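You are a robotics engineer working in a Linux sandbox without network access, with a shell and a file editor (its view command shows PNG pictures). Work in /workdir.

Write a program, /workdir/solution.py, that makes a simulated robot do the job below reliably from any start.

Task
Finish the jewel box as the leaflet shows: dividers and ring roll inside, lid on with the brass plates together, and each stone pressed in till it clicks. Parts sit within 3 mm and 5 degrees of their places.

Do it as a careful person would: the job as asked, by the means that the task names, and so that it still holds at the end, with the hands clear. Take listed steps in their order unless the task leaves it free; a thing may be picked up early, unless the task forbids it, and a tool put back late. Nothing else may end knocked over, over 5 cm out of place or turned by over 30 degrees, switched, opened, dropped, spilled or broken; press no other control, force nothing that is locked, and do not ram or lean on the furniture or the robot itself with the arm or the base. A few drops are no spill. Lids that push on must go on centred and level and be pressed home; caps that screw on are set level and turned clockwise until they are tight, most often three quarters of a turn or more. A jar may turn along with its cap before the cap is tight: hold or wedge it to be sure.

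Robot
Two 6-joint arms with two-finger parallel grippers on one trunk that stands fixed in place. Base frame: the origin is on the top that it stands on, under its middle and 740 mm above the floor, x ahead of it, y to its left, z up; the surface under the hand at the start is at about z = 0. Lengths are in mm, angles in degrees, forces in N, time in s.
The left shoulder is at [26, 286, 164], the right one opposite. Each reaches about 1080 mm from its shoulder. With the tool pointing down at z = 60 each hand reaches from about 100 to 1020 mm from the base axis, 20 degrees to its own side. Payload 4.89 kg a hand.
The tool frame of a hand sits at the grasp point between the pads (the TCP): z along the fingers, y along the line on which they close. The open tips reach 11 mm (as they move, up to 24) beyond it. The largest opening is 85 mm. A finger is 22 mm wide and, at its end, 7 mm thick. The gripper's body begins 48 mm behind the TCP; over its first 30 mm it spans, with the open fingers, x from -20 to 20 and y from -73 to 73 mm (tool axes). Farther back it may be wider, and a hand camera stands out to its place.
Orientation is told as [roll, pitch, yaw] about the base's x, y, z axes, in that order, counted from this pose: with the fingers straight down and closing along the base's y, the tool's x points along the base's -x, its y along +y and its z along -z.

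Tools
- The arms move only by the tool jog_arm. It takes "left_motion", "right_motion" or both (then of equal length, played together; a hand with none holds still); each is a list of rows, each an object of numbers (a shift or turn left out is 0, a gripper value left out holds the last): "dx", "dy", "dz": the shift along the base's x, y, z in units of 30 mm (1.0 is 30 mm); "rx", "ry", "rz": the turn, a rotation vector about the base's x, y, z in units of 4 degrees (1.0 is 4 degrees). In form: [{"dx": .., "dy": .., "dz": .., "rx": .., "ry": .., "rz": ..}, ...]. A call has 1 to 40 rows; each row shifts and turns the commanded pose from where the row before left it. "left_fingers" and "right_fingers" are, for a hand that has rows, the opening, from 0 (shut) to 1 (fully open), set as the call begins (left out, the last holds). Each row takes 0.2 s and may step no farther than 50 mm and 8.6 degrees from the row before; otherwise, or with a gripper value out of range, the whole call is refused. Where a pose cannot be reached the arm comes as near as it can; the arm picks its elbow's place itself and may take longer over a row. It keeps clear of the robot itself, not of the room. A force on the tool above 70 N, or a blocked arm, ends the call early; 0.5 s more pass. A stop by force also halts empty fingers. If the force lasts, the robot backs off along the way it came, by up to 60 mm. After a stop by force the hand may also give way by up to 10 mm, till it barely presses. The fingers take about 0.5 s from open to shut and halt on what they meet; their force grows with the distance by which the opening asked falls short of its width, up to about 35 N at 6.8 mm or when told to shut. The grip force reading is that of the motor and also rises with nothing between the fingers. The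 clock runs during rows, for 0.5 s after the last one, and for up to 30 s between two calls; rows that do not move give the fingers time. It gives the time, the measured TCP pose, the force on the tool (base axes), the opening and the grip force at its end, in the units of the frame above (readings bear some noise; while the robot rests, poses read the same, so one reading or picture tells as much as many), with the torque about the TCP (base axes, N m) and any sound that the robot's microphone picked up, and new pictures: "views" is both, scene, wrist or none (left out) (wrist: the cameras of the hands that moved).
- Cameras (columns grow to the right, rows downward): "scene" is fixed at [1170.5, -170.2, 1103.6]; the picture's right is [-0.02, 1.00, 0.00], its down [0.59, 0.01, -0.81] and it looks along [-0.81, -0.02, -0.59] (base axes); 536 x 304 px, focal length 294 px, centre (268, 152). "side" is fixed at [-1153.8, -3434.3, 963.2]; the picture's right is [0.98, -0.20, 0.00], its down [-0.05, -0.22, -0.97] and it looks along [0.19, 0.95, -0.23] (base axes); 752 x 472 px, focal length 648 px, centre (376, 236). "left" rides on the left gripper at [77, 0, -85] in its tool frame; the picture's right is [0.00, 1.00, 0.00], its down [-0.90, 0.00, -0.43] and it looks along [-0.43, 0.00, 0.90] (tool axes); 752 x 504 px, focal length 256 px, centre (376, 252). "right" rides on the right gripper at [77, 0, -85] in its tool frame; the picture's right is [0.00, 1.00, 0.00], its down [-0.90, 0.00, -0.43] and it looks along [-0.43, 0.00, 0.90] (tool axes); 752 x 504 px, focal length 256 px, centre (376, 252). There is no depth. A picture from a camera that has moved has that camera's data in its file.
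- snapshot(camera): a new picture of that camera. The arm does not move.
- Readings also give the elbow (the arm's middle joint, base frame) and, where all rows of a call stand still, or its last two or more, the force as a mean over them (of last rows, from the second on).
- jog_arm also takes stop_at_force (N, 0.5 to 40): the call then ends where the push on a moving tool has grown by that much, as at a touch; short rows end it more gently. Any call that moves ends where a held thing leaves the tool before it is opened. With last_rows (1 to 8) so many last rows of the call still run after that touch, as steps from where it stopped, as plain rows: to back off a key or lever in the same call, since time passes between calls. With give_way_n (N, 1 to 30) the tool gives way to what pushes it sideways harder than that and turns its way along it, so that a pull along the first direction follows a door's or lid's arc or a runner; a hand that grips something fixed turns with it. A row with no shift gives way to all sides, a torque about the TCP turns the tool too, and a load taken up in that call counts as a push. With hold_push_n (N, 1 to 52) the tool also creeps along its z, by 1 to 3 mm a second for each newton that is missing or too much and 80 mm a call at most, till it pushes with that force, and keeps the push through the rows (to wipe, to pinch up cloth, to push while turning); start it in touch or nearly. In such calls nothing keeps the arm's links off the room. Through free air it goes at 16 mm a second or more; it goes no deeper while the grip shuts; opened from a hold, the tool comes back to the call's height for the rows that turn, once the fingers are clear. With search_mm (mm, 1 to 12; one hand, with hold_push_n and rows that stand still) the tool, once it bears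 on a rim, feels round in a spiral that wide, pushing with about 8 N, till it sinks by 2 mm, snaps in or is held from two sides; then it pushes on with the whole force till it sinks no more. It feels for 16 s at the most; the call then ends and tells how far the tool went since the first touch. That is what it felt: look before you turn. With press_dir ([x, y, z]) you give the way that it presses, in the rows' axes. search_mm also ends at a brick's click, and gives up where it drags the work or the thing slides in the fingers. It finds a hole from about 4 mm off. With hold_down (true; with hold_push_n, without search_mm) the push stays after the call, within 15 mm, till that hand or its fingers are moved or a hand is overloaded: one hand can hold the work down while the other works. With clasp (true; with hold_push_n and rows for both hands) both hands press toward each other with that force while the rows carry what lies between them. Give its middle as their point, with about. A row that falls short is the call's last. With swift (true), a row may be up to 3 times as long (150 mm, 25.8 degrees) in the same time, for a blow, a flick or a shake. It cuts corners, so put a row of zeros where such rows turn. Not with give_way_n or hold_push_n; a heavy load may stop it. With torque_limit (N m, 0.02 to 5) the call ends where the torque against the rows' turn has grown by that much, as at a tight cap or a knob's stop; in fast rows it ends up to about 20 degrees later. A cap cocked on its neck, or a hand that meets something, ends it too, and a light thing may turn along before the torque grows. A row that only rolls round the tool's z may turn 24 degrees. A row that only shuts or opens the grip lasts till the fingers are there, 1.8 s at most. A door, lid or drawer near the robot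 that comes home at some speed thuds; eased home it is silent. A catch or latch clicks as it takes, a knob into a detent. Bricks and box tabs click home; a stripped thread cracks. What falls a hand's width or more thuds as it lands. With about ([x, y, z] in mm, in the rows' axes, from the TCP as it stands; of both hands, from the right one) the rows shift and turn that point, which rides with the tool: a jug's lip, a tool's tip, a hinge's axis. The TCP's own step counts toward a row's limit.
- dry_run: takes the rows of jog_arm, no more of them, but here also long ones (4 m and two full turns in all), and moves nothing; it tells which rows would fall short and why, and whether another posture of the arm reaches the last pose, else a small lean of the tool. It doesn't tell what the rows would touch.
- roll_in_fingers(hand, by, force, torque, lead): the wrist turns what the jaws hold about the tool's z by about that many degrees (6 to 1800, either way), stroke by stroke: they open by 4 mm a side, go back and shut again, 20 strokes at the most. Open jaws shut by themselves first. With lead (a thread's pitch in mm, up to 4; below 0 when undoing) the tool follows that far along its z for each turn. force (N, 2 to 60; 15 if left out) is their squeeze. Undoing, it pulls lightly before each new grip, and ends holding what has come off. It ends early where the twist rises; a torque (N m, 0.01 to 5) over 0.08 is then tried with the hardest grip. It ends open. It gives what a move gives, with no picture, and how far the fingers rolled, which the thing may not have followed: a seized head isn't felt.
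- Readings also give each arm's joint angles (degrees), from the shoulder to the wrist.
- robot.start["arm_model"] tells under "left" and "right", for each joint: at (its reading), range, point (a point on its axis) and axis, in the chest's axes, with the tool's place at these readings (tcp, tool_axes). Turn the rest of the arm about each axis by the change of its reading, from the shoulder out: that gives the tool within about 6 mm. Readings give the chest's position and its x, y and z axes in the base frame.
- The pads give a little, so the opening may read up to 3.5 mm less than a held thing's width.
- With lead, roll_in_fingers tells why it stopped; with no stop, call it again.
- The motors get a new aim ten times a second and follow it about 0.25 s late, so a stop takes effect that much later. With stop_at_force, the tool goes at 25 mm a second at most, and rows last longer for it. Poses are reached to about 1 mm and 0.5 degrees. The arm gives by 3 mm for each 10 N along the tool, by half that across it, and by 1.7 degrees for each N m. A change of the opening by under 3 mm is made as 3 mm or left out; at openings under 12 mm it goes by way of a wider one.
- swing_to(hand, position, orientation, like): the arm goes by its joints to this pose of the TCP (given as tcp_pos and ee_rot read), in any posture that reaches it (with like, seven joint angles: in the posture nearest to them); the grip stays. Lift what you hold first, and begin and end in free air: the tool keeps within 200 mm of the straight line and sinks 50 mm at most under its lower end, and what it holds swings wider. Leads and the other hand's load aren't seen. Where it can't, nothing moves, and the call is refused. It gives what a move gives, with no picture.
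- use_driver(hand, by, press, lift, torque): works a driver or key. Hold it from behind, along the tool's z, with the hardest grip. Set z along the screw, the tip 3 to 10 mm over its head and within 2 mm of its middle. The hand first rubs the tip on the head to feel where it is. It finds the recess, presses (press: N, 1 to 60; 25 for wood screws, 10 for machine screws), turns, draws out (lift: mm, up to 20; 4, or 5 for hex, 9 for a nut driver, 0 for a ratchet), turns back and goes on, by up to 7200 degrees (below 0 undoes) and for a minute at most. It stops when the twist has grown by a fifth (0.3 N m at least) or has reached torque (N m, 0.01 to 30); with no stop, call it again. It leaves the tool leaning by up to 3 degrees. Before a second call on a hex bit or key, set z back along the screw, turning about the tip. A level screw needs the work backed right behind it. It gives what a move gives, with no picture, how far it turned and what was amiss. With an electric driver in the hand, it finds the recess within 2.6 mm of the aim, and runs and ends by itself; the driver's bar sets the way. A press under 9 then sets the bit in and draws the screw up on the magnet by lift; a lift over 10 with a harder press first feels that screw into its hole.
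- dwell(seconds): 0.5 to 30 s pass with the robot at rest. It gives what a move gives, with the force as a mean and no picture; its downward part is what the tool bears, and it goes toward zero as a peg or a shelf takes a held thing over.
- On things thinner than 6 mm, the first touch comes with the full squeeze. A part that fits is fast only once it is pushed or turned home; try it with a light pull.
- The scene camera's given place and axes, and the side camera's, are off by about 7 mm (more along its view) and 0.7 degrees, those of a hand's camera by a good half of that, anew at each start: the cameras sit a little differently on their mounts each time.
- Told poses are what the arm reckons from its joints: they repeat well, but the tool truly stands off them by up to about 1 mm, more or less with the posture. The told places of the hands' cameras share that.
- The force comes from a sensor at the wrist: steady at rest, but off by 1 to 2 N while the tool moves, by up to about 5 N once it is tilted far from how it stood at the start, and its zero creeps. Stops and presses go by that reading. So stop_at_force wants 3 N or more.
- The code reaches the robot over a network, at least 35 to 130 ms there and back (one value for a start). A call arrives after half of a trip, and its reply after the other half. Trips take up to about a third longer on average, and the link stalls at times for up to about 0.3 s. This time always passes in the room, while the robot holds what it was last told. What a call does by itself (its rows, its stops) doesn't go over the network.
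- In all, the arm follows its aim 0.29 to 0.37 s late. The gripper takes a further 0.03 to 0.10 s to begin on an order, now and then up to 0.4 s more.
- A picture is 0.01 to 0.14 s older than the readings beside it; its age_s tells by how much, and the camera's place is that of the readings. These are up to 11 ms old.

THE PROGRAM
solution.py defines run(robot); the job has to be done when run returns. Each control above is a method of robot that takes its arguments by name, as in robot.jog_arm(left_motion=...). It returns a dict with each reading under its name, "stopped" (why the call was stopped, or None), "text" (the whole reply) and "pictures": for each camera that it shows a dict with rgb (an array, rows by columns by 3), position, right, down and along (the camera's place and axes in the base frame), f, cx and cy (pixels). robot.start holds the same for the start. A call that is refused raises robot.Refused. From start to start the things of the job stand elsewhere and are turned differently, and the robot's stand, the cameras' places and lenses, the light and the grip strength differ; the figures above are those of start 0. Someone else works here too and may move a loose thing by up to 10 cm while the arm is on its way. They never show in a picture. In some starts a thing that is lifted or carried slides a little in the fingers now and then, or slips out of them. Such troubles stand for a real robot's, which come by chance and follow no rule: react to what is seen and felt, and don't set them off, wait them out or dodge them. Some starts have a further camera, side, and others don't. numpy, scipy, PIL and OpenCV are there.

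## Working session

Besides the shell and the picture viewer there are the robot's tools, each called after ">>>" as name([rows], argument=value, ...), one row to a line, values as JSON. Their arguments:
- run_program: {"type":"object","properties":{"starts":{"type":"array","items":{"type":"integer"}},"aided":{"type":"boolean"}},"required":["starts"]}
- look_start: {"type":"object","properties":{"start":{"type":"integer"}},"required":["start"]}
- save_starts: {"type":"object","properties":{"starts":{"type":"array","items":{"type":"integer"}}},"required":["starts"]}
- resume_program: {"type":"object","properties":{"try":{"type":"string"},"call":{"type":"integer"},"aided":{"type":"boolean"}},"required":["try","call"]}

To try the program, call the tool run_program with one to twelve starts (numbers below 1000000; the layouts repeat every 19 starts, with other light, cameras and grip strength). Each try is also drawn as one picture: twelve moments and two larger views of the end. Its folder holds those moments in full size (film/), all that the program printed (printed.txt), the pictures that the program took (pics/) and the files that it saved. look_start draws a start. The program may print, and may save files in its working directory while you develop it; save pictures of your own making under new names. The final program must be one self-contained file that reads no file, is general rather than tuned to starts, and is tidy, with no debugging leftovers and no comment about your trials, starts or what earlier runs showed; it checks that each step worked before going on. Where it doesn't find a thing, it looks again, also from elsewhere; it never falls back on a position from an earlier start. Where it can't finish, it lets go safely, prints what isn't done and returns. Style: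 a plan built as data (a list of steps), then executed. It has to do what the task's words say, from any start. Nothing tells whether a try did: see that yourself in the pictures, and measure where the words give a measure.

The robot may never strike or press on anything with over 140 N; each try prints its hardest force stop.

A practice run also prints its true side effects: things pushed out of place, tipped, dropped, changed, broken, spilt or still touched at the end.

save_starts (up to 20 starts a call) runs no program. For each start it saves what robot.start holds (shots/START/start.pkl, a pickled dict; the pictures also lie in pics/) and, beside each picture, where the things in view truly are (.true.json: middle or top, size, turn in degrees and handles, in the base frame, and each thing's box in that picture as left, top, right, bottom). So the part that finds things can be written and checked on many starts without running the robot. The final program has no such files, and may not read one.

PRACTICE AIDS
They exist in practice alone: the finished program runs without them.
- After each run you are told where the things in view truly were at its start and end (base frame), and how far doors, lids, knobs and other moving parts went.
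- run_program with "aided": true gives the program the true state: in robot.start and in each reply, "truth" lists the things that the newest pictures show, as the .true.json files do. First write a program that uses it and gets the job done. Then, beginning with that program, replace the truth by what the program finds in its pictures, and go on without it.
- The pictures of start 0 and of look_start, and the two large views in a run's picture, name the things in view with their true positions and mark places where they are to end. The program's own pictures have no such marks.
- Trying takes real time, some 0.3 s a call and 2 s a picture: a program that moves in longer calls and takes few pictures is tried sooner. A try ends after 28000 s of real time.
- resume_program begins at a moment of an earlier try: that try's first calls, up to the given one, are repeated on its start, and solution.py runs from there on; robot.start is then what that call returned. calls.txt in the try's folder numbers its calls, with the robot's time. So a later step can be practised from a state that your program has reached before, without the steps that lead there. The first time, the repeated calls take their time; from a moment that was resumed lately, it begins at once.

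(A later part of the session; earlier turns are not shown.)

```bash
cd /workdir; ls; wc -l src/*.py; cat build.sh; cat src/z_debug.py
```

```text
build.sh
pics
runs
shots
solution.py
src
start0
tmp
  217 src/a_geometry.py
  107 src/b_things.py
  182 src/c_views.py
  202 src/d_fit.py
  235 src/e_scene.py
  249 src/f_arm.py
  179 src/g_grips.py
  234 src/h_eyes.py
  323 src/i_job.py
   89 src/z_debug.py
 2017 total
#!/bin/sh
# build.sh [final]
cd /workdir/src
if [ "$1" = final ]; then cat [a-y]_*.py > ../solution.py; else cat [a-z]_*.py > ../solution.py; fi
python -m py_compile ../solution.py && wc -l ../solution.py; rm -rf ../__pycache__


# ======== dev harness (never in the final file)
import pickle as _pk, time as _tm, traceback as _tb, builtins as _bi
_KIND={'jewel box':'box','jewel box lid':'lid','divider rack':'rack','stone board':'board','oval stone':'oval','round stone':'round','square stone':'square','ring roll':'ring roll','short divider':'short divider','long divider':'long divider'}
_PROFILE=False; _LOG=[None]; _REC=[]; _ST={'t':0,'n':0,'pic':0,'truth':[],'job':None}; _SNAP=[]
np.set_printoptions(suppress=True)
def _log(*a): _bi.print(f"[{_ST['n']} p{_ST['pic']} t{_ST['t']:.0f}]",*a,file=_LOG[0],flush=True)
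def print(*a): _bi.print(*a); _log('PRINT',*a)
def _err(th,pose=None):
    pose=th.pose if pose is None else pose
    if pose is None: return 'None'
    c=apply(pose,th.shape.centre); ts=[t for t in _ST['truth'] if _KIND.get(t['name'])==th.kind]
    s=f"{c.round(1).tolist()} y{yaw_of(pose):.1f} T{tilt_of(pose):.1f}"
    if not ts: return s
    t=min(ts,key=lambda t:norm(c-t['centre'])); y=min((wrapped(yaw_of(pose)+sp-t['yaw']) for sp in th.shape.spins),key=abs)
    return s+f" ERR {(c-t['centre']).round(1).tolist()} y{y:.1f} trueT{t['tilt']}"
def _state(job): return dict(things=[(t.kind,None if t.own_pose is None else t.own_pose.copy(),None if t.base is None else job.scene.things.index(t.base)) for t in job.scene.things],lens={a.side:a.lens.copy() for a in job.arms},side=job.arm.side,load=job.scene.things.index(job.arm.load) if job.arm.load else None,hold=job.arm.hold,opening=job.arm.opening)
class _Proxy:
    def __init__(s,r): s._r=r; s.start=r.start; s.Refused=r.Refused
    def __getattr__(s,name):
        def call(**kw):
            try: rep=getattr(s._r,name)(**kw)
            except s.Refused as e:
                _REC.append((name,kw,str(e))); _log('REFUSED',name,e); raise
            _ST['n']+=1; _ST['t']=rep.get('t',_ST['t']); rec=dict(rep)
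            if rep.get('pictures'):
                _ST['pic']+=1; _ST['truth']=rep.get('truth',[]); rec['state']=_state(_ST['job']); rec['no']=_ST['pic']
                rec['pictures']={k:dict(p,rgb=cv2.imencode('.png',p['rgb'])[1]) for k,p in rep['pictures'].items()}
            _REC.append((name,kw,rec))
            if name=='jog_arm' and (rep['stopped'] or 'stop_at_force' in kw or 'hold_push_n' in kw or rep.get('heard')):
                h='left' if 'left_motion' in kw else 'right'
                _log('   jog',{k:v for k,v in kw.items() if 'motion' not in k},rep[h+'_tcp_pos'],'F',rep[h+'_wrist_force'],'w',rep[h+'_width'],(rep['stopped'] or '').replace('the force on the tool changed by as much as was asked; the commanded pose now li','TOUCH|').split('|')[0][:200],rep.get(f'the {h} tool went since the first touch',''),rep.get('heard',''))
            if name=='dry_run' and 'short' in rep['text']: _log('   dry',rep['text'][:170])
            return rep
        return call
def _wrap(cls,name,fmt):
    if not hasattr(cls,name): return
    f=getattr(cls,name)
    def g(s,*a,**k):
        r=f(s,*a,**k); m=fmt(s,r,*a)
        if m: _log(name,m)
        return r
    setattr(cls,name,g)
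_wrap(Scene,'find',lambda s,r,t,v,*a:f"{t.kind} v{len(v)} {r} {_err(t)}" if len(v)<3 or not r else None)
_wrap(Scene,'settle',lambda s,r,t,v,*a:f"{t.kind} v{len(v)} {np.round(r,2)} {_err(t)}")
_wrap(Station,'refit',lambda s,r,t,v,*a:f"{t.kind} {np.round(r,2)} {_err(t)}")
_wrap(Station,'find_in_rack',lambda s,r,t,v:f"{t.kind} v{len(v)} {r} {_err(t)}")
_wrap(Station,'calibrate',lambda s,r,*a:f"{s.arm.side} {s.arm.lens.round(2)} {_err(s.thing('box'))}")
_wrap(Job,'choose_move',lambda s,r,p,*a:f"{p.kind} {s.arm.side} cost {r[0].cost:.0f} final {r[0].final} open {r[0].opening} tooltilt {180-tilt_of(p.pose@r[0].grip.tool):.0f}")
_wrap(Job,'sits',lambda s,r,st,p:f"{p.kind} {r} {np.round(mismatch(p.shape,p.pose,s.seat_of(st)),1) if p.pose is not None and s.thing(st.base).pose is not None else None}")
_wrap(Job,'perform',lambda s,r,st:f"{st.kind} {r} ==========")
_wrap(Job,'set_down',lambda s,r:f"tooltilt {180-tilt_of(s.arm.pose):.0f}")
_wrap(Job,'click_in',lambda s,r,p:f"{s.arm.clicked}")
_DROP={}
_OVER={'short divider':15,'long divider':15,'ring roll':15,'lid':25,'oval':15,'round':15,'square':15}; _RNG=[None]; _DONE=set()
_lu=Job.line_up
def _drop(s,step,tool_at):
    p=s.arm.load
    if _OVER and step.kind not in _DONE and step.kind in _OVER:
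        _DONE.add(step.kind); g=_RNG[0]=_RNG[0] or np.random.default_rng(int(abs(s.thing('box').pose[0,3]*7+s.thing('box').pose[1,3]))//20)
        goals=[]
        for _ in range(8):
            d=g.normal(size=2)*_OVER[step.kind]; t=tool_at(max(step.entry+18,45)+g.uniform(0,15)); goals.append(placed(turn(z=g.normal()*_OVER[step.kind]*.8)@t,t[:3,3]+[*d,0]))
        t=s.travel(*goals); _log('SABOTAGE',p.kind,(t-tool_at(0))[:3,3].round(),turn_of(t@inv(tool_at(0))).round())
        s.arm.release(s.arm.opening+30); p.lose(); raise Trouble('dropped on purpose')
    if _DROP.get(step.kind):
        h,tw=_DROP[step.kind].pop(0); sp=free_spots(p,s.arms,s.terrain())[0]
        t=s.travel(*[shift(sp[0],sp[1],h)@turn(z=y)@turn(*tw)@DOWN for y in (0,60,-60,120,-120,180)]); _log('SABOTAGE',p.kind)
        s.arm.release(s.arm.opening+30); p.lose(); raise Trouble('dropped on purpose')
    return _lu(s,step,tool_at)
Job.line_up=_drop
def _hold(s,r,v,*a):
    p=s.arm.load; c=p.shape.centre; m,slid=s.debug; old=s.arm.hold
    return f"{p.kind} {m:.2f} {'SLID' if r else ''} d {(apply(slid,c)-apply(old,c))[0]:.1f} {turn_of(slid@inv(old))[2]:.1f} w{s.arm.opening} held: {_err(p,v.tool@s.arm.hold)}"
_wrap(Job,'has_slid',_hold)
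_init=Job.__init__
def _i(s,*a): _ST['job']=s; _init(s,*a)
Job.__init__=_i
_run=run
def run(robot):
    _LOG[0]=open('log.txt','w'); t0=_tm.process_time(); t1=_tm.time()
    import cProfile,pstats; pr=cProfile.Profile(_tm.process_time)
    try: pr.runcall(_run,_Proxy(robot)) if _PROFILE else _run(_Proxy(robot))
    except BaseException:
        _log(_tb.format_exc()); _bi.print(_tb.format_exc()[-500:])
    if _PROFILE: pstats.Stats(pr,stream=open('prof.txt','w')).sort_stats('cumtime').print_stats(60)
    _log('END cpu',round(_tm.process_time()-t0),'wall',round(_tm.time()-t1))
    _pk.dump(({k:v for k,v in robot.start.items() if k!='pictures'},_REC),open('rec.pkl','wb'))
```

```bash
cd /workdir; cat src/a_geometry.py src/b_things.py src/c_views.py
```

```text
"""Finishes the jewel box: dividers, ring roll, lid and six stones, in the leaflet's order.

Every thing has a small solid model that is found and fitted in the hand cameras' pictures.
PLAN lists where each part belongs.  For each step the robot looks, picks a grip that suits
both ends of the way, carries the part, seats it by touch and looks again to see that it sits.
Lengths are in mm and angles in degrees; a pose is a 4 x 4 matrix in the base frame.
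"""
from collections import namedtuple
from functools import cached_property, lru_cache
from itertools import product

import cv2
import numpy as np
from numpy.linalg import inv, norm
from scipy.spatial import ConvexHull
from scipy.spatial.transform import Rotation


# ---------------------------------------------------------------- poses

def shift(x=0.0, y=0.0, z=0.0):
    pose = np.eye(4)
    pose[:3, 3] = x, y, z
    return pose


def turn(x=0.0, y=0.0, z=0.0):
    """The pose that turns by this rotation vector."""
    pose = np.eye(4)
    pose[:3, :3] = cv2.Rodrigues(np.radians([x, y, z]))[0]
    return pose


def turn_of(pose):
    """The rotation vector of a pose."""
    return Rotation.from_matrix(pose[:3, :3]).as_rotvec(degrees=True)


def placed(pose, position):
    """The same orientation at another position."""
    pose = pose.copy()
    pose[:3, 3] = position
    return pose


def apply(pose, points):
    """Points carried by one pose, or by each of a stack of poses."""
    if pose.ndim == 3:
        return points @ pose[:, :3, :3].transpose(0, 2, 1) + pose[:, None, :3, 3]
    return points @ pose[:3, :3].T + pose[:3, 3]


def nudged(pose, change, pivot):
    """The pose shifted by change[:3] and turned by change[3:] about a point of its own."""
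    at = apply(pose, np.asarray(pivot, float))
    return shift(*(at + change[:3])) @ turn(*change[3:]) @ shift(*-at) @ pose


def alike(pose, other, distance, angle):
    return norm((pose - other)[:3, 3]) < distance and norm(turn_of(pose @ inv(other))) < angle


def unit(vectors):
    return vectors / np.maximum(norm(vectors, axis=-1, keepdims=True), 1e-9)


def tilt_of(pose):
    return np.degrees(np.arccos(np.clip(pose[2, 2], -1, 1)))


def yaw_of(pose):
    return np.degrees(np.arctan2(pose[1, 0], pose[0, 0]))


def wrapped(angle):
    return (angle + 180) % 360 - 180


# ---------------------------------------------------------------- solids

class Solid:
    """A convex piece of one stuff."""

    def __init__(self, points, stuff):
        self.hull = ConvexHull(np.asarray(points, float))
        self.stuff = STUFFS.index(stuff)
        self.points = self.hull.points[self.hull.vertices]
        self.planes = np.unique(self.hull.equations.round(5), axis=0)
        self.centre = (self.points.min(0) + self.points.max(0)) / 2
        self.radius = norm(self.points - self.centre, axis=1).max()

    def edges(self, spacing):
        """Short pieces of all edges: rows of (middle, extent, normal, other normal)."""
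        hull, rows = self.hull, []
        for face, neighbours in enumerate(hull.neighbors):
            for corner, other in enumerate(neighbours):
                one, two = hull.equations[face, :3], hull.equations[other, :3]
                if other > face and one @ two < 0.9999:
                    a, b = hull.points[np.delete(hull.simplices[face], corner)]
                    count = max(1, round(norm(b - a) / spacing))
                    rows += [(a + (b - a) * (k + 0.5) / count, (b - a) / count, one, two)
                             for k in range(count)]
        return np.array(rows)

    def skin(self, spacing):
        """Points spread evenly over the surface, and their normals."""
        a, b, c = self.hull.points[self.hull.simplices].transpose(1, 0, 2)
        areas = np.cumsum(norm(np.cross(b - a, c - a), axis=1) / 2)
        marks = np.arange(0.5, areas[-1] / spacing ** 2)
        face = np.searchsorted(areas, marks * spacing ** 2)
        u, v = (marks[:, None] * [0.7548776662, 0.5698402910] % 1).T[..., None]
        u, v = np.where(u + v > 1, (1 - u, 1 - v), (u, v))
        return a[face] + u * (b - a)[face] + v * (c - a)[face], self.hull.equations[face, :3]

    def holds(self, points, margin):
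        return (points @ self.planes[:, :3].T + self.planes[:, 3]).max(1) < margin


DIRECTIONS = unit(np.array([way for way in product(range(-2, 3), repeat=3) if max(map(abs, way)) == 2]))
UPRIGHT, UPSIDE_DOWN, ON_FACE, ON_BACK = (0, 0), (180, 0), (90, 0), (-90, 0)
ON_END, ON_OTHER_END = (0, 90), (0, -90)


class Shape:
    """A union of solids.

    It looks the same after any turn about z in `spins`; `rests` are the ways it can lie,
    those first from which it is soonest set upright.
    """

    def __init__(self, solids, spins=(0,), rests=(UPRIGHT,)):
        self.solids, self.spins, self.rests = solids, spins, rests
        self.stuffs = sorted({solid.stuff for solid in solids})
        self.points = np.vstack([solid.points for solid in solids])
        self.low, self.high = self.points.min(0), self.points.max(0)
        self.centre, self.size = (self.low + self.high) / 2, self.high - self.low
        self.radius = norm(self.points - self.centre, axis=1).max()

    @cached_property
    def edges(self):
        return np.vstack([solid.edges(np.clip(self.radius / 15, 1.5, 4)) for solid in self.solids])

    @cached_property
    def spacing(self):
        return np.sqrt(ConvexHull(self.points).area / 600)

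    @cached_property
    def skin(self):
        """Points, normals and stuffs of the outer surface."""
        pieces = []
        for solid in self.solids:
            points, normals = solid.skin(self.spacing)
            outer = np.ones(len(points), bool)
            for other in self.solids:
                outer &= ~other.holds(points + 0.1 * normals, 0)
            pieces.append((points[outer], normals[outer], np.full(outer.sum(), solid.stuff)))
        return [np.concatenate(column) for column in zip(*pieces)]

    @cached_property
    def unhidden(self):
        """For each of the DIRECTIONS, which points of the skin the shape itself leaves in sight."""
        points, normals, _ = self.skin
        rows = []
        for eye in self.centre + 400 * DIRECTIONS:
            depth = cast([(self, np.eye(4))], eye, unit(points - eye))[0]
            rows.append((depth > norm(points - eye, axis=1) - 2) | (((eye - points) * normals).sum(1) < 0))
        return np.array(rows)


def cast(bodies, eye, rays):
    """Depth, stuff, normal and body number of what unit rays from the eye meet first."""
    depth, normal = np.full(len(rays), np.inf), np.zeros((len(rays), 3))
    stuff, number = np.zeros(len(rays), int), np.full(len(rays), -1)

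    def toward(ball, start, directions):
        way = ball.centre - start
        gap = way @ way - ball.radius ** 2
        return directions @ way > (np.sqrt(gap) if gap > 0 else -np.inf)

    for index, (shape, pose) in enumerate(bodies):
        start, local = apply(inv(pose), eye), rays @ pose[:3, :3]
        near = np.flatnonzero(toward(shape, start, local))
        for solid in shape.solids if len(near) else ():
            some = near[toward(solid, start, local[near])]
            slope = local[some] @ solid.planes[:, :3].T + 1e-12
            reach = -(solid.planes[:, :3] @ start + solid.planes[:, 3]) / slope
            entering = np.where(slope < 0, reach, -np.inf)
            enter, leave = entering.max(1), np.where(slope > 0, reach, np.inf).min(1)
            hit = (enter > 0) & (enter < leave) & (enter < depth[some])
            some = some[hit]
            depth[some], stuff[some], number[some] = enter[hit], solid.stuff, index
            normal[some] = solid.planes[entering[hit].argmax(1), :3] @ pose[:3, :3].T
    return depth, stuff, normal, number


def span(extent):
    return (-extent, extent) if np.isscalar(extent) else extent


def block(x, y, z, stuff):
    """Each extent is a (from, to) pair or a half width."""
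    return Solid(list(product(span(x), span(y), span(z))), stuff)


def ellipse(x, y, corners=24):
    angles = np.linspace(0, 2 * np.pi, corners, endpoint=False)
    return np.c_[x * np.cos(angles), y * np.sin(angles)]


def octagon(half, cut):
    corner = np.array([(half, half - cut), (half - cut, half)])
    return np.vstack([corner * signs for signs in product((1, -1), repeat=2)])


def tower(outline, levels, stuff, at=(0, 0)):
    """An outline stacked up; each level is (scale, height)."""
    return Solid([(*(at + scale * corner), z) for scale, z in levels for corner in outline], stuff)


# ---------------------------------------------------------------- the things

STUFFS = ("table", "board", "paper", "black", "wood", "velvet", "brass", "pine",
          "purple", "teal", "orange", "red", "blue", "joint cap")
CROSSING = -22            # where the dividers cross, along the box
FLOOR, RIM = 8, 42        # heights in the box
LID_FOOT, LID_TOP = 35, 17
CUPS = {"oval": [(55, 0), (-55, 0)], "round": [(27, 32), (-27, 32)],
        "square": [(27, -32), (-27, -32)]}


def box_shape():
    solids = [block(72, 47, (0, FLOOR), "velvet"), block(12, (-55.6, -55), (24, 38), "brass")]
    for side in (1, -1):
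        solids += [block(80, (47 * side, 55 * side), (0, RIM), "wood"),
                   block((72 * side, 80 * side), 47, (0, RIM), "wood")]
    return Shape(solids)


def lid_shape():
    outlines = {"oval": ellipse(12.9, 17.9), "round": ellipse(12.4, 12.4),
                "square": octagon(11.6, 3.5)}
    cups = [tower(outlines[kind], [(1, LID_TOP), (1, 21.5)], "brass", at)
            for kind, places in CUPS.items() for at in places]
    return Shape(cups + [block(71.5, 46.5, (0, 7), "wood"), block(80, 55, (7, 15.5), "wood"),
                         block(78.5, 53.5, (15.5, LID_TOP), "wood"),
                         block(12, (-55.6, -44), (LID_TOP, 18), "brass"),
                         tower(ellipse(5, 5, 16), [(1, LID_TOP), (1, 32)], "brass"),
                         tower(ellipse(10, 10), [(1, 32), (1, 43), (0.7, 46)], "brass")])


def divider_shape(half, notch, bridge):
    return Shape([block((-half, notch - 3.5), 3, (0, 25), "pine"),
                  block((notch - 3.5, notch + 3.5), 3, bridge, "pine"),
                  block((notch + 3.5, half), 3, (0, 25), "pine")],
                 (0,) if notch else (0, 180),
                 [UPRIGHT, ON_END, ON_OTHER_END, ON_FACE, ON_BACK, UPSIDE_DOWN])


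def rack_shape():
    return Shape([block(50, 45, (0, 4), "pine")] +
                 [block(50, y, (4, 12), "pine") for y in ((-45, -29.6), 22.4, (29.6, 45))],
                 (0, 180))


def roll_shape():
    ridges = [Solid([(x, middle + y, 18 + z) for x in (-40, 40) for y, z in ellipse(6, 6, 16)],
                    "velvet") for middle in (-12, 0, 12)]
    return Shape([block(40, 18, (0, 18), "velvet")] + ridges, (0, 180),
                 [UPRIGHT, ON_END, ON_FACE, UPSIDE_DOWN])


def leaflet_shape():
    profile = (-96.5, 0), (50, 265), (53, 265), (-93.5, 0)
    return Shape([Solid([(x, y, z) for x in (-210, 210) for y, z in profile], "paper")])


def dome(band, height):
    """The levels of a stone with a straight band under a rounded top."""
    angles = np.radians([0, 18, 36, 54, 72, 88])
    return [(0.95, 0), (1, 1), *zip(np.cos(angles), band + (height - band) * np.sin(angles))]


def stone_shape(outline, levels, stuff, spin):
    return Shape([tower(outline, levels, stuff)], range(0, 360, spin), [UPRIGHT, ON_END, UPSIDE_DOWN])


SHAPES = {
    "box": box_shape(),
    "lid": lid_shape(),
    "leaflet": leaflet_shape(),
    "rack": rack_shape(),
    "board": Shape([block(90, 60, (0, 6), "board")], (0, 180)),
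    "tray": Shape([block(55, 45, (0, 22), "red")], (0, 180)),
    "bead": Shape([tower(ellipse(18, 18), [(0.6, 0), (1, 15), (0.6, 30)], "blue")], range(0, 360, 15)),
    "long divider": divider_shape(71.5, CROSSING, (12.5, 25)),
    "short divider": divider_shape(46.5, 0, (0, 12.5)),
    "ring roll": roll_shape(),
    "oval": stone_shape(ellipse(10.8, 15.8, 32), dome(8.8, 16.8), "purple", 180),
    "round": stone_shape(ellipse(10.15, 10.15), dome(9.1, 16.4), "teal", 15),
    "square": stone_shape(octagon(9.5, 3.1), [(0.95, 0), (1, 1), (1, 9.5), (0.61, 14)], "orange", 90),
}


def tip_reach(opening):
    """How far the finger tips stand beyond the TCP."""
    return 11.5 + 57.15 * (np.sqrt(1 - ((opening / 2 - 5) / 57.15) ** 2) - 0.755)


@lru_cache(None)
def hand_shape(opening):
    """Fingers, links, body and camera in the tool frame."""
    y, tip = opening / 2, tip_reach(opening)
    solids = [Solid([(*corner, z) for corner in ellipse(38, 38, 12) for z in (-62, -190)], "black"),
              block(20, 40, (-80, -52), "black"), block((30, 100), 16, (-122, -92), "black"),
              block((-58, -20), 22, (-136, -94), "black")]
    for side in (1, -1):
        solids += [block(11, (side * y, side * (y + 7)), (tip - 38, tip), "black"),
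                   Solid([(x, side * (y + out), tip - back) for x in (-11, 11) for out, back in
                          ((7, 5), (13, 18), (15, 38), (7, 38))], "black"),
                   Solid([(x * sign, side * across, z) for sign in (1, -1) for x, across, z in
                          ((12, y + 2, tip - 38), (12, y + 15, tip - 38), (19, y + 2, tip - 46),
                           (14, y + 30, tip - 50), (14, y / 2 + 52, -60), (19, 40, -75),
                           (19, 10, -62))], "black")]
    return Shape(solids)


# ---------------------------------------------------------------- pictures

# Each stuff's colours lie along a line through (brightness, redness, blueness): logarithms,
# taken relative to the table top near by.
COLOURS = {
    "table": [(0.15, 0, 0), (-0.55, 0.02, -0.02)],
    "board": [(-0.45, -0.07, 0.18), (-0.8, -0.07, 0.18)],
    "paper": [(0.25, -0.03, 0.1), (-0.15, -0.04, 0.11)],
    "black": [(-1.0, -0.08, 0.17), (-1.5, -0.04, 0.1), (-2.6, 0, 0.03)],
    "wood": [(-0.5, 0.07, 0.09), (-0.9, 0.21, 0), (-1.3, 0.33, -0.12), (-2.2, 0.62, -0.08),
             (-2.3, 0.3, -0.05)],
    "velvet": [(-0.7, 0.32, 0.2), (-1.05, 0.63, 0.28), (-1.3, 0.8, 0.35), (-1.7, 0.65, 0.17)],
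    "brass": [(0.4, 0, -0.15), (0.25, 0.03, -0.35), (-0.55, 0.18, -0.52), (-1.3, 0.26, -0.66)],
    "pine": [(-0.12, 0.12, -0.13), (-0.35, 0.16, -0.18), (-1.1, 0.27, -0.38)],
    "purple": [(-0.1, 0.08, 0.38), (-0.6, 0.3, 0.8), (-0.8, 0.45, 1.0), (-1.5, 0.35, 0.6)],
    "teal": [(-0.07, -0.4, 0.13), (-0.5, -1.1, 0.15), (-1.2, -0.85, 0.05)],
    "orange": [(-0.1, 0.3, -0.2), (-0.35, 0.38, -0.4), (-0.6, 0.45, -0.8), (-0.85, 0.5, -1.3),
               (-1.3, 0.52, -0.9)],
    "red": [(-0.25, 0.45, -0.04), (-0.75, 0.9, -0.02), (-1.3, 1.2, -0.1)],
    "blue": [(-0.5, -0.22, 0.4), (-0.9, -0.45, 0.6), (-1.4, -0.55, 0.7)],
    "joint cap": [(0.15, -0.42, 0.33), (-0.3, -0.34, 0.27), (-0.8, -0.28, 0.21)],
}
SHADE = -1.38      # the box's lining is mostly darker than this
GRID_LOW, GRID_STEP, GRID_SIZE = np.array([-3, -1.4, -1.5]), np.array([0.1, 0.02, 0.02]), (38, 140, 140)
MOUNT = shift(76.7, 0, -84.8) @ turn(y=-25.43) @ turn(z=90)    # the camera in the tool frame
WORKTOP = np.array([(-20, -620), (720, 560)])                  # where parts are looked for


@lru_cache(None)
def colour_table():
    """For every colour of a grid, how likely it is of each stuff."""
    grid = (np.indices(GRID_SIZE).reshape(3, -1).T * GRID_STEP + GRID_LOW).astype(np.float32)
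    likely = np.zeros((len(grid), len(STUFFS)), np.float32)
    for stuff, line in COLOURS.items():
        nearest = np.inf
        for a, b in zip(line, line[1:]):
            for colour in np.linspace(a, b, 7):
                spread = 0.032 + 0.09 * norm(colour[1:]) + 0.02 * max(0, -colour[0] - 0.8)
                scale = np.float32([1 / 0.2, 1 / spread, 1 / spread])
                nearest = np.minimum(nearest, (((grid - np.float32(colour)) * scale) ** 2).sum(1))
        likely[:, STUFFS.index(stuff)] = (1 + nearest / 6) ** -5
    return likely / (likely.sum(1, keepdims=True) + 0.002)


def tones(rgb):
    """Brightness, redness and blueness."""
    logs = np.log(rgb.astype(np.float32) + 6)
    return np.dstack([logs.mean(2), logs[..., 0] - logs[..., 1], logs[..., 2] - logs[..., 1]])


def on_worktop(points):
    return ((points[..., :2] > WORKTOP[0]) & (points[..., :2] < WORKTOP[1])).all(-1)


class View:
    """A picture of a hand camera.

    `lens` corrects the camera's told place by a shift and a turn.  It is shared by all views
    of that camera and gets better as they are fitted.
    """

    def __init__(self, picture, lens, opening):
        self.rgb, self.lens, self.focus = picture["rgb"], lens, float(picture["f"])
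        self.size = np.array(self.rgb.shape[1::-1])
        self.middle = np.array([picture["cx"], picture["cy"]]) - 0.5
        self.told = shift(*picture["position"])
        axes = np.array([picture["right"], picture["down"], picture["along"]]).T
        self.told[:3, :3] = Rotation.from_matrix(axes).as_matrix()
        self.tool = self.told @ inv(MOUNT)
        self.hand = (hand_shape(round(opening)), self.tool)
        self.layers = {}

    def camera(self, lens=None):
        lens = self.lens if lens is None else lens
        return self.told @ shift(*lens[:3]) @ turn(*lens[3:])

    @property
    def eye(self):
        return apply(self.told, self.lens[:3])

    def project(self, points, lens=None):
        pose = self.camera(lens)
        local = (points - pose[:3, 3]) @ pose[:3, :3]
        return local[..., :2] / np.maximum(local[..., 2:], 1e-3) * self.focus + self.middle

    def rays(self, pixels):
        local = np.c_[(pixels - self.middle) / self.focus, np.ones(len(pixels))]
        return unit(local) @ self.camera()[:3, :3].T

    def lattice(self, step):
        """The pixels of every step-th row and column."""
        columns, rows = (np.arange(0, size, step) for size in self.size)
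        return np.dstack(np.meshgrid(columns, rows))

    def on_level(self, pixels, height):
        """Where these pixels' rays meet a level plane."""
        rays = self.rays(pixels)
        return self.eye + rays * (height - self.eye[2]) / np.minimum(rays[:, 2:], -1e-3)

    def inside(self, pixels, margin=0):
        return ((pixels >= margin) & (pixels <= self.size - 1 - margin)).all(-1)

    @cached_property
    def smooth(self):
        return cv2.GaussianBlur(self.rgb.astype(np.float32), (0, 0), 0.7)

    @cached_property
    def white(self):
        """The table's own colour across the picture, carried on under what covers it."""
        lattice = self.lattice(8)
        small = tones(cv2.resize(self.rgb, lattice.shape[1::-1], interpolation=cv2.INTER_AREA))
        ground = self.on_level(lattice.reshape(-1, 2) + 3.5, 0).reshape(*lattice.shape[:2], 3)
        top = on_worktop(ground) & (np.hypot(small[..., 1], small[..., 2] + 0.07) < 0.13)
        if top.sum() < 50:
            return np.float32([5.1, 0, -0.07])
        bright = small[top & (small[..., 0] > np.percentile(small[top, 0], 80) - 0.45)]
        warm = bright[bright[:, 2] < np.percentile(bright[:, 2], 20) + 0.05]
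        white = np.broadcast_to(np.median(warm, 0), small.shape)
        for blur in (9, 6, 5):
            off = small - white
            table = on_worktop(ground) & (off[..., 0] > -0.35) & (norm(off[..., 1:], axis=2) < 0.06)
            weight = table.astype(np.float32)
            white = ((cv2.GaussianBlur(small * weight[..., None], (0, 0), blur) + 0.02 * white) /
                     (cv2.GaussianBlur(weight, (0, 0), blur)[..., None] + 0.02))
        return cv2.resize(white, tuple(self.size))

    @cached_property
    def colours(self):
        """Brightness, redness and blueness relative to the table."""
        return tones(self.smooth) - self.white

    @cached_property
    def shares(self):
        """For each pixel, how likely it shows each stuff.

        A stone's glints count as stone, and what is printed on paper as paper too.
        """
        cell = np.rint((self.colours - GRID_LOW) / GRID_STEP).astype(int)
        shares = colour_table()[np.ravel_multi_index(cell.transpose(2, 0, 1), GRID_SIZE, "clip")]
        for stuff in map(STUFFS.index, ("purple", "teal", "orange")):
            filled = np.zeros(shares.shape[:2], np.uint8)
            for outline in outlines(shares[..., stuff] > 0.6, 10):
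                cv2.fillConvexPoly(filled, cv2.convexHull(outline), 1)
            shares[cv2.erode(filled, np.ones((3, 3))) > 0] = np.eye(len(STUFFS))[stuff]
        paper = STUFFS.index("paper")
        sheets = cv2.morphologyEx(np.uint8(shares[..., paper] > 0.5), cv2.MORPH_OPEN, np.ones((3, 3)))
        shares[..., paper] = np.maximum(
            shares[..., paper], cv2.drawContours(0 * sheets, outlines(sheets, 2000), -1, 1, -1))
        return shares

    def drawn(self, bodies):
        """Depth and stuff of the hand and these bodies, drawn coarsely and a little too wide."""
        lattice = self.lattice(3)
        depth = np.full(lattice.shape[:2], 1e5, np.float32)
        stuff = np.zeros(lattice.shape[:2], np.uint8)
        for shape, pose in [self.hand, *bodies]:
            key = id(shape), pose.round(2).tobytes(), self.lens.round().tobytes()
            if key not in self.layers:
                own, stuffs, _, _ = cast([(shape, pose)], self.eye, self.rays(lattice.reshape(-1, 2) + 1))
                own = np.minimum(own, 1e5).astype(np.float32).reshape(depth.shape)
                stuffs = stuffs.astype(np.uint8).reshape(depth.shape)
                wider = np.ones((3, 3))
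                self.layers[key] = (cv2.erode(own, wider),
                                    np.where(own < 1e5, stuffs, cv2.dilate(stuffs, wider)))
            own, stuffs = self.layers[key]
            depth, stuff = np.minimum(depth, own), np.where(own < depth, stuffs, stuff)
        return [cv2.resize(image, tuple(self.size), interpolation=cv2.INTER_NEAREST)
                for image in (depth, stuff)]


def sample(image, pixels):
    """The image's values at a 2-D array of pixels."""
    return cv2.remap(image, pixels.astype(np.float32), None, cv2.INTER_LINEAR,
                     borderMode=cv2.BORDER_REPLICATE)


def outlines(mask, least):
    """The outlines of a mask's patches of at least so many pixels."""
    found = cv2.findContours(mask.astype(np.uint8), cv2.RETR_EXTERNAL, cv2.CHAIN_APPROX_SIMPLE)[0]
    return [outline for outline in found if cv2.contourArea(outline) >= least]
```

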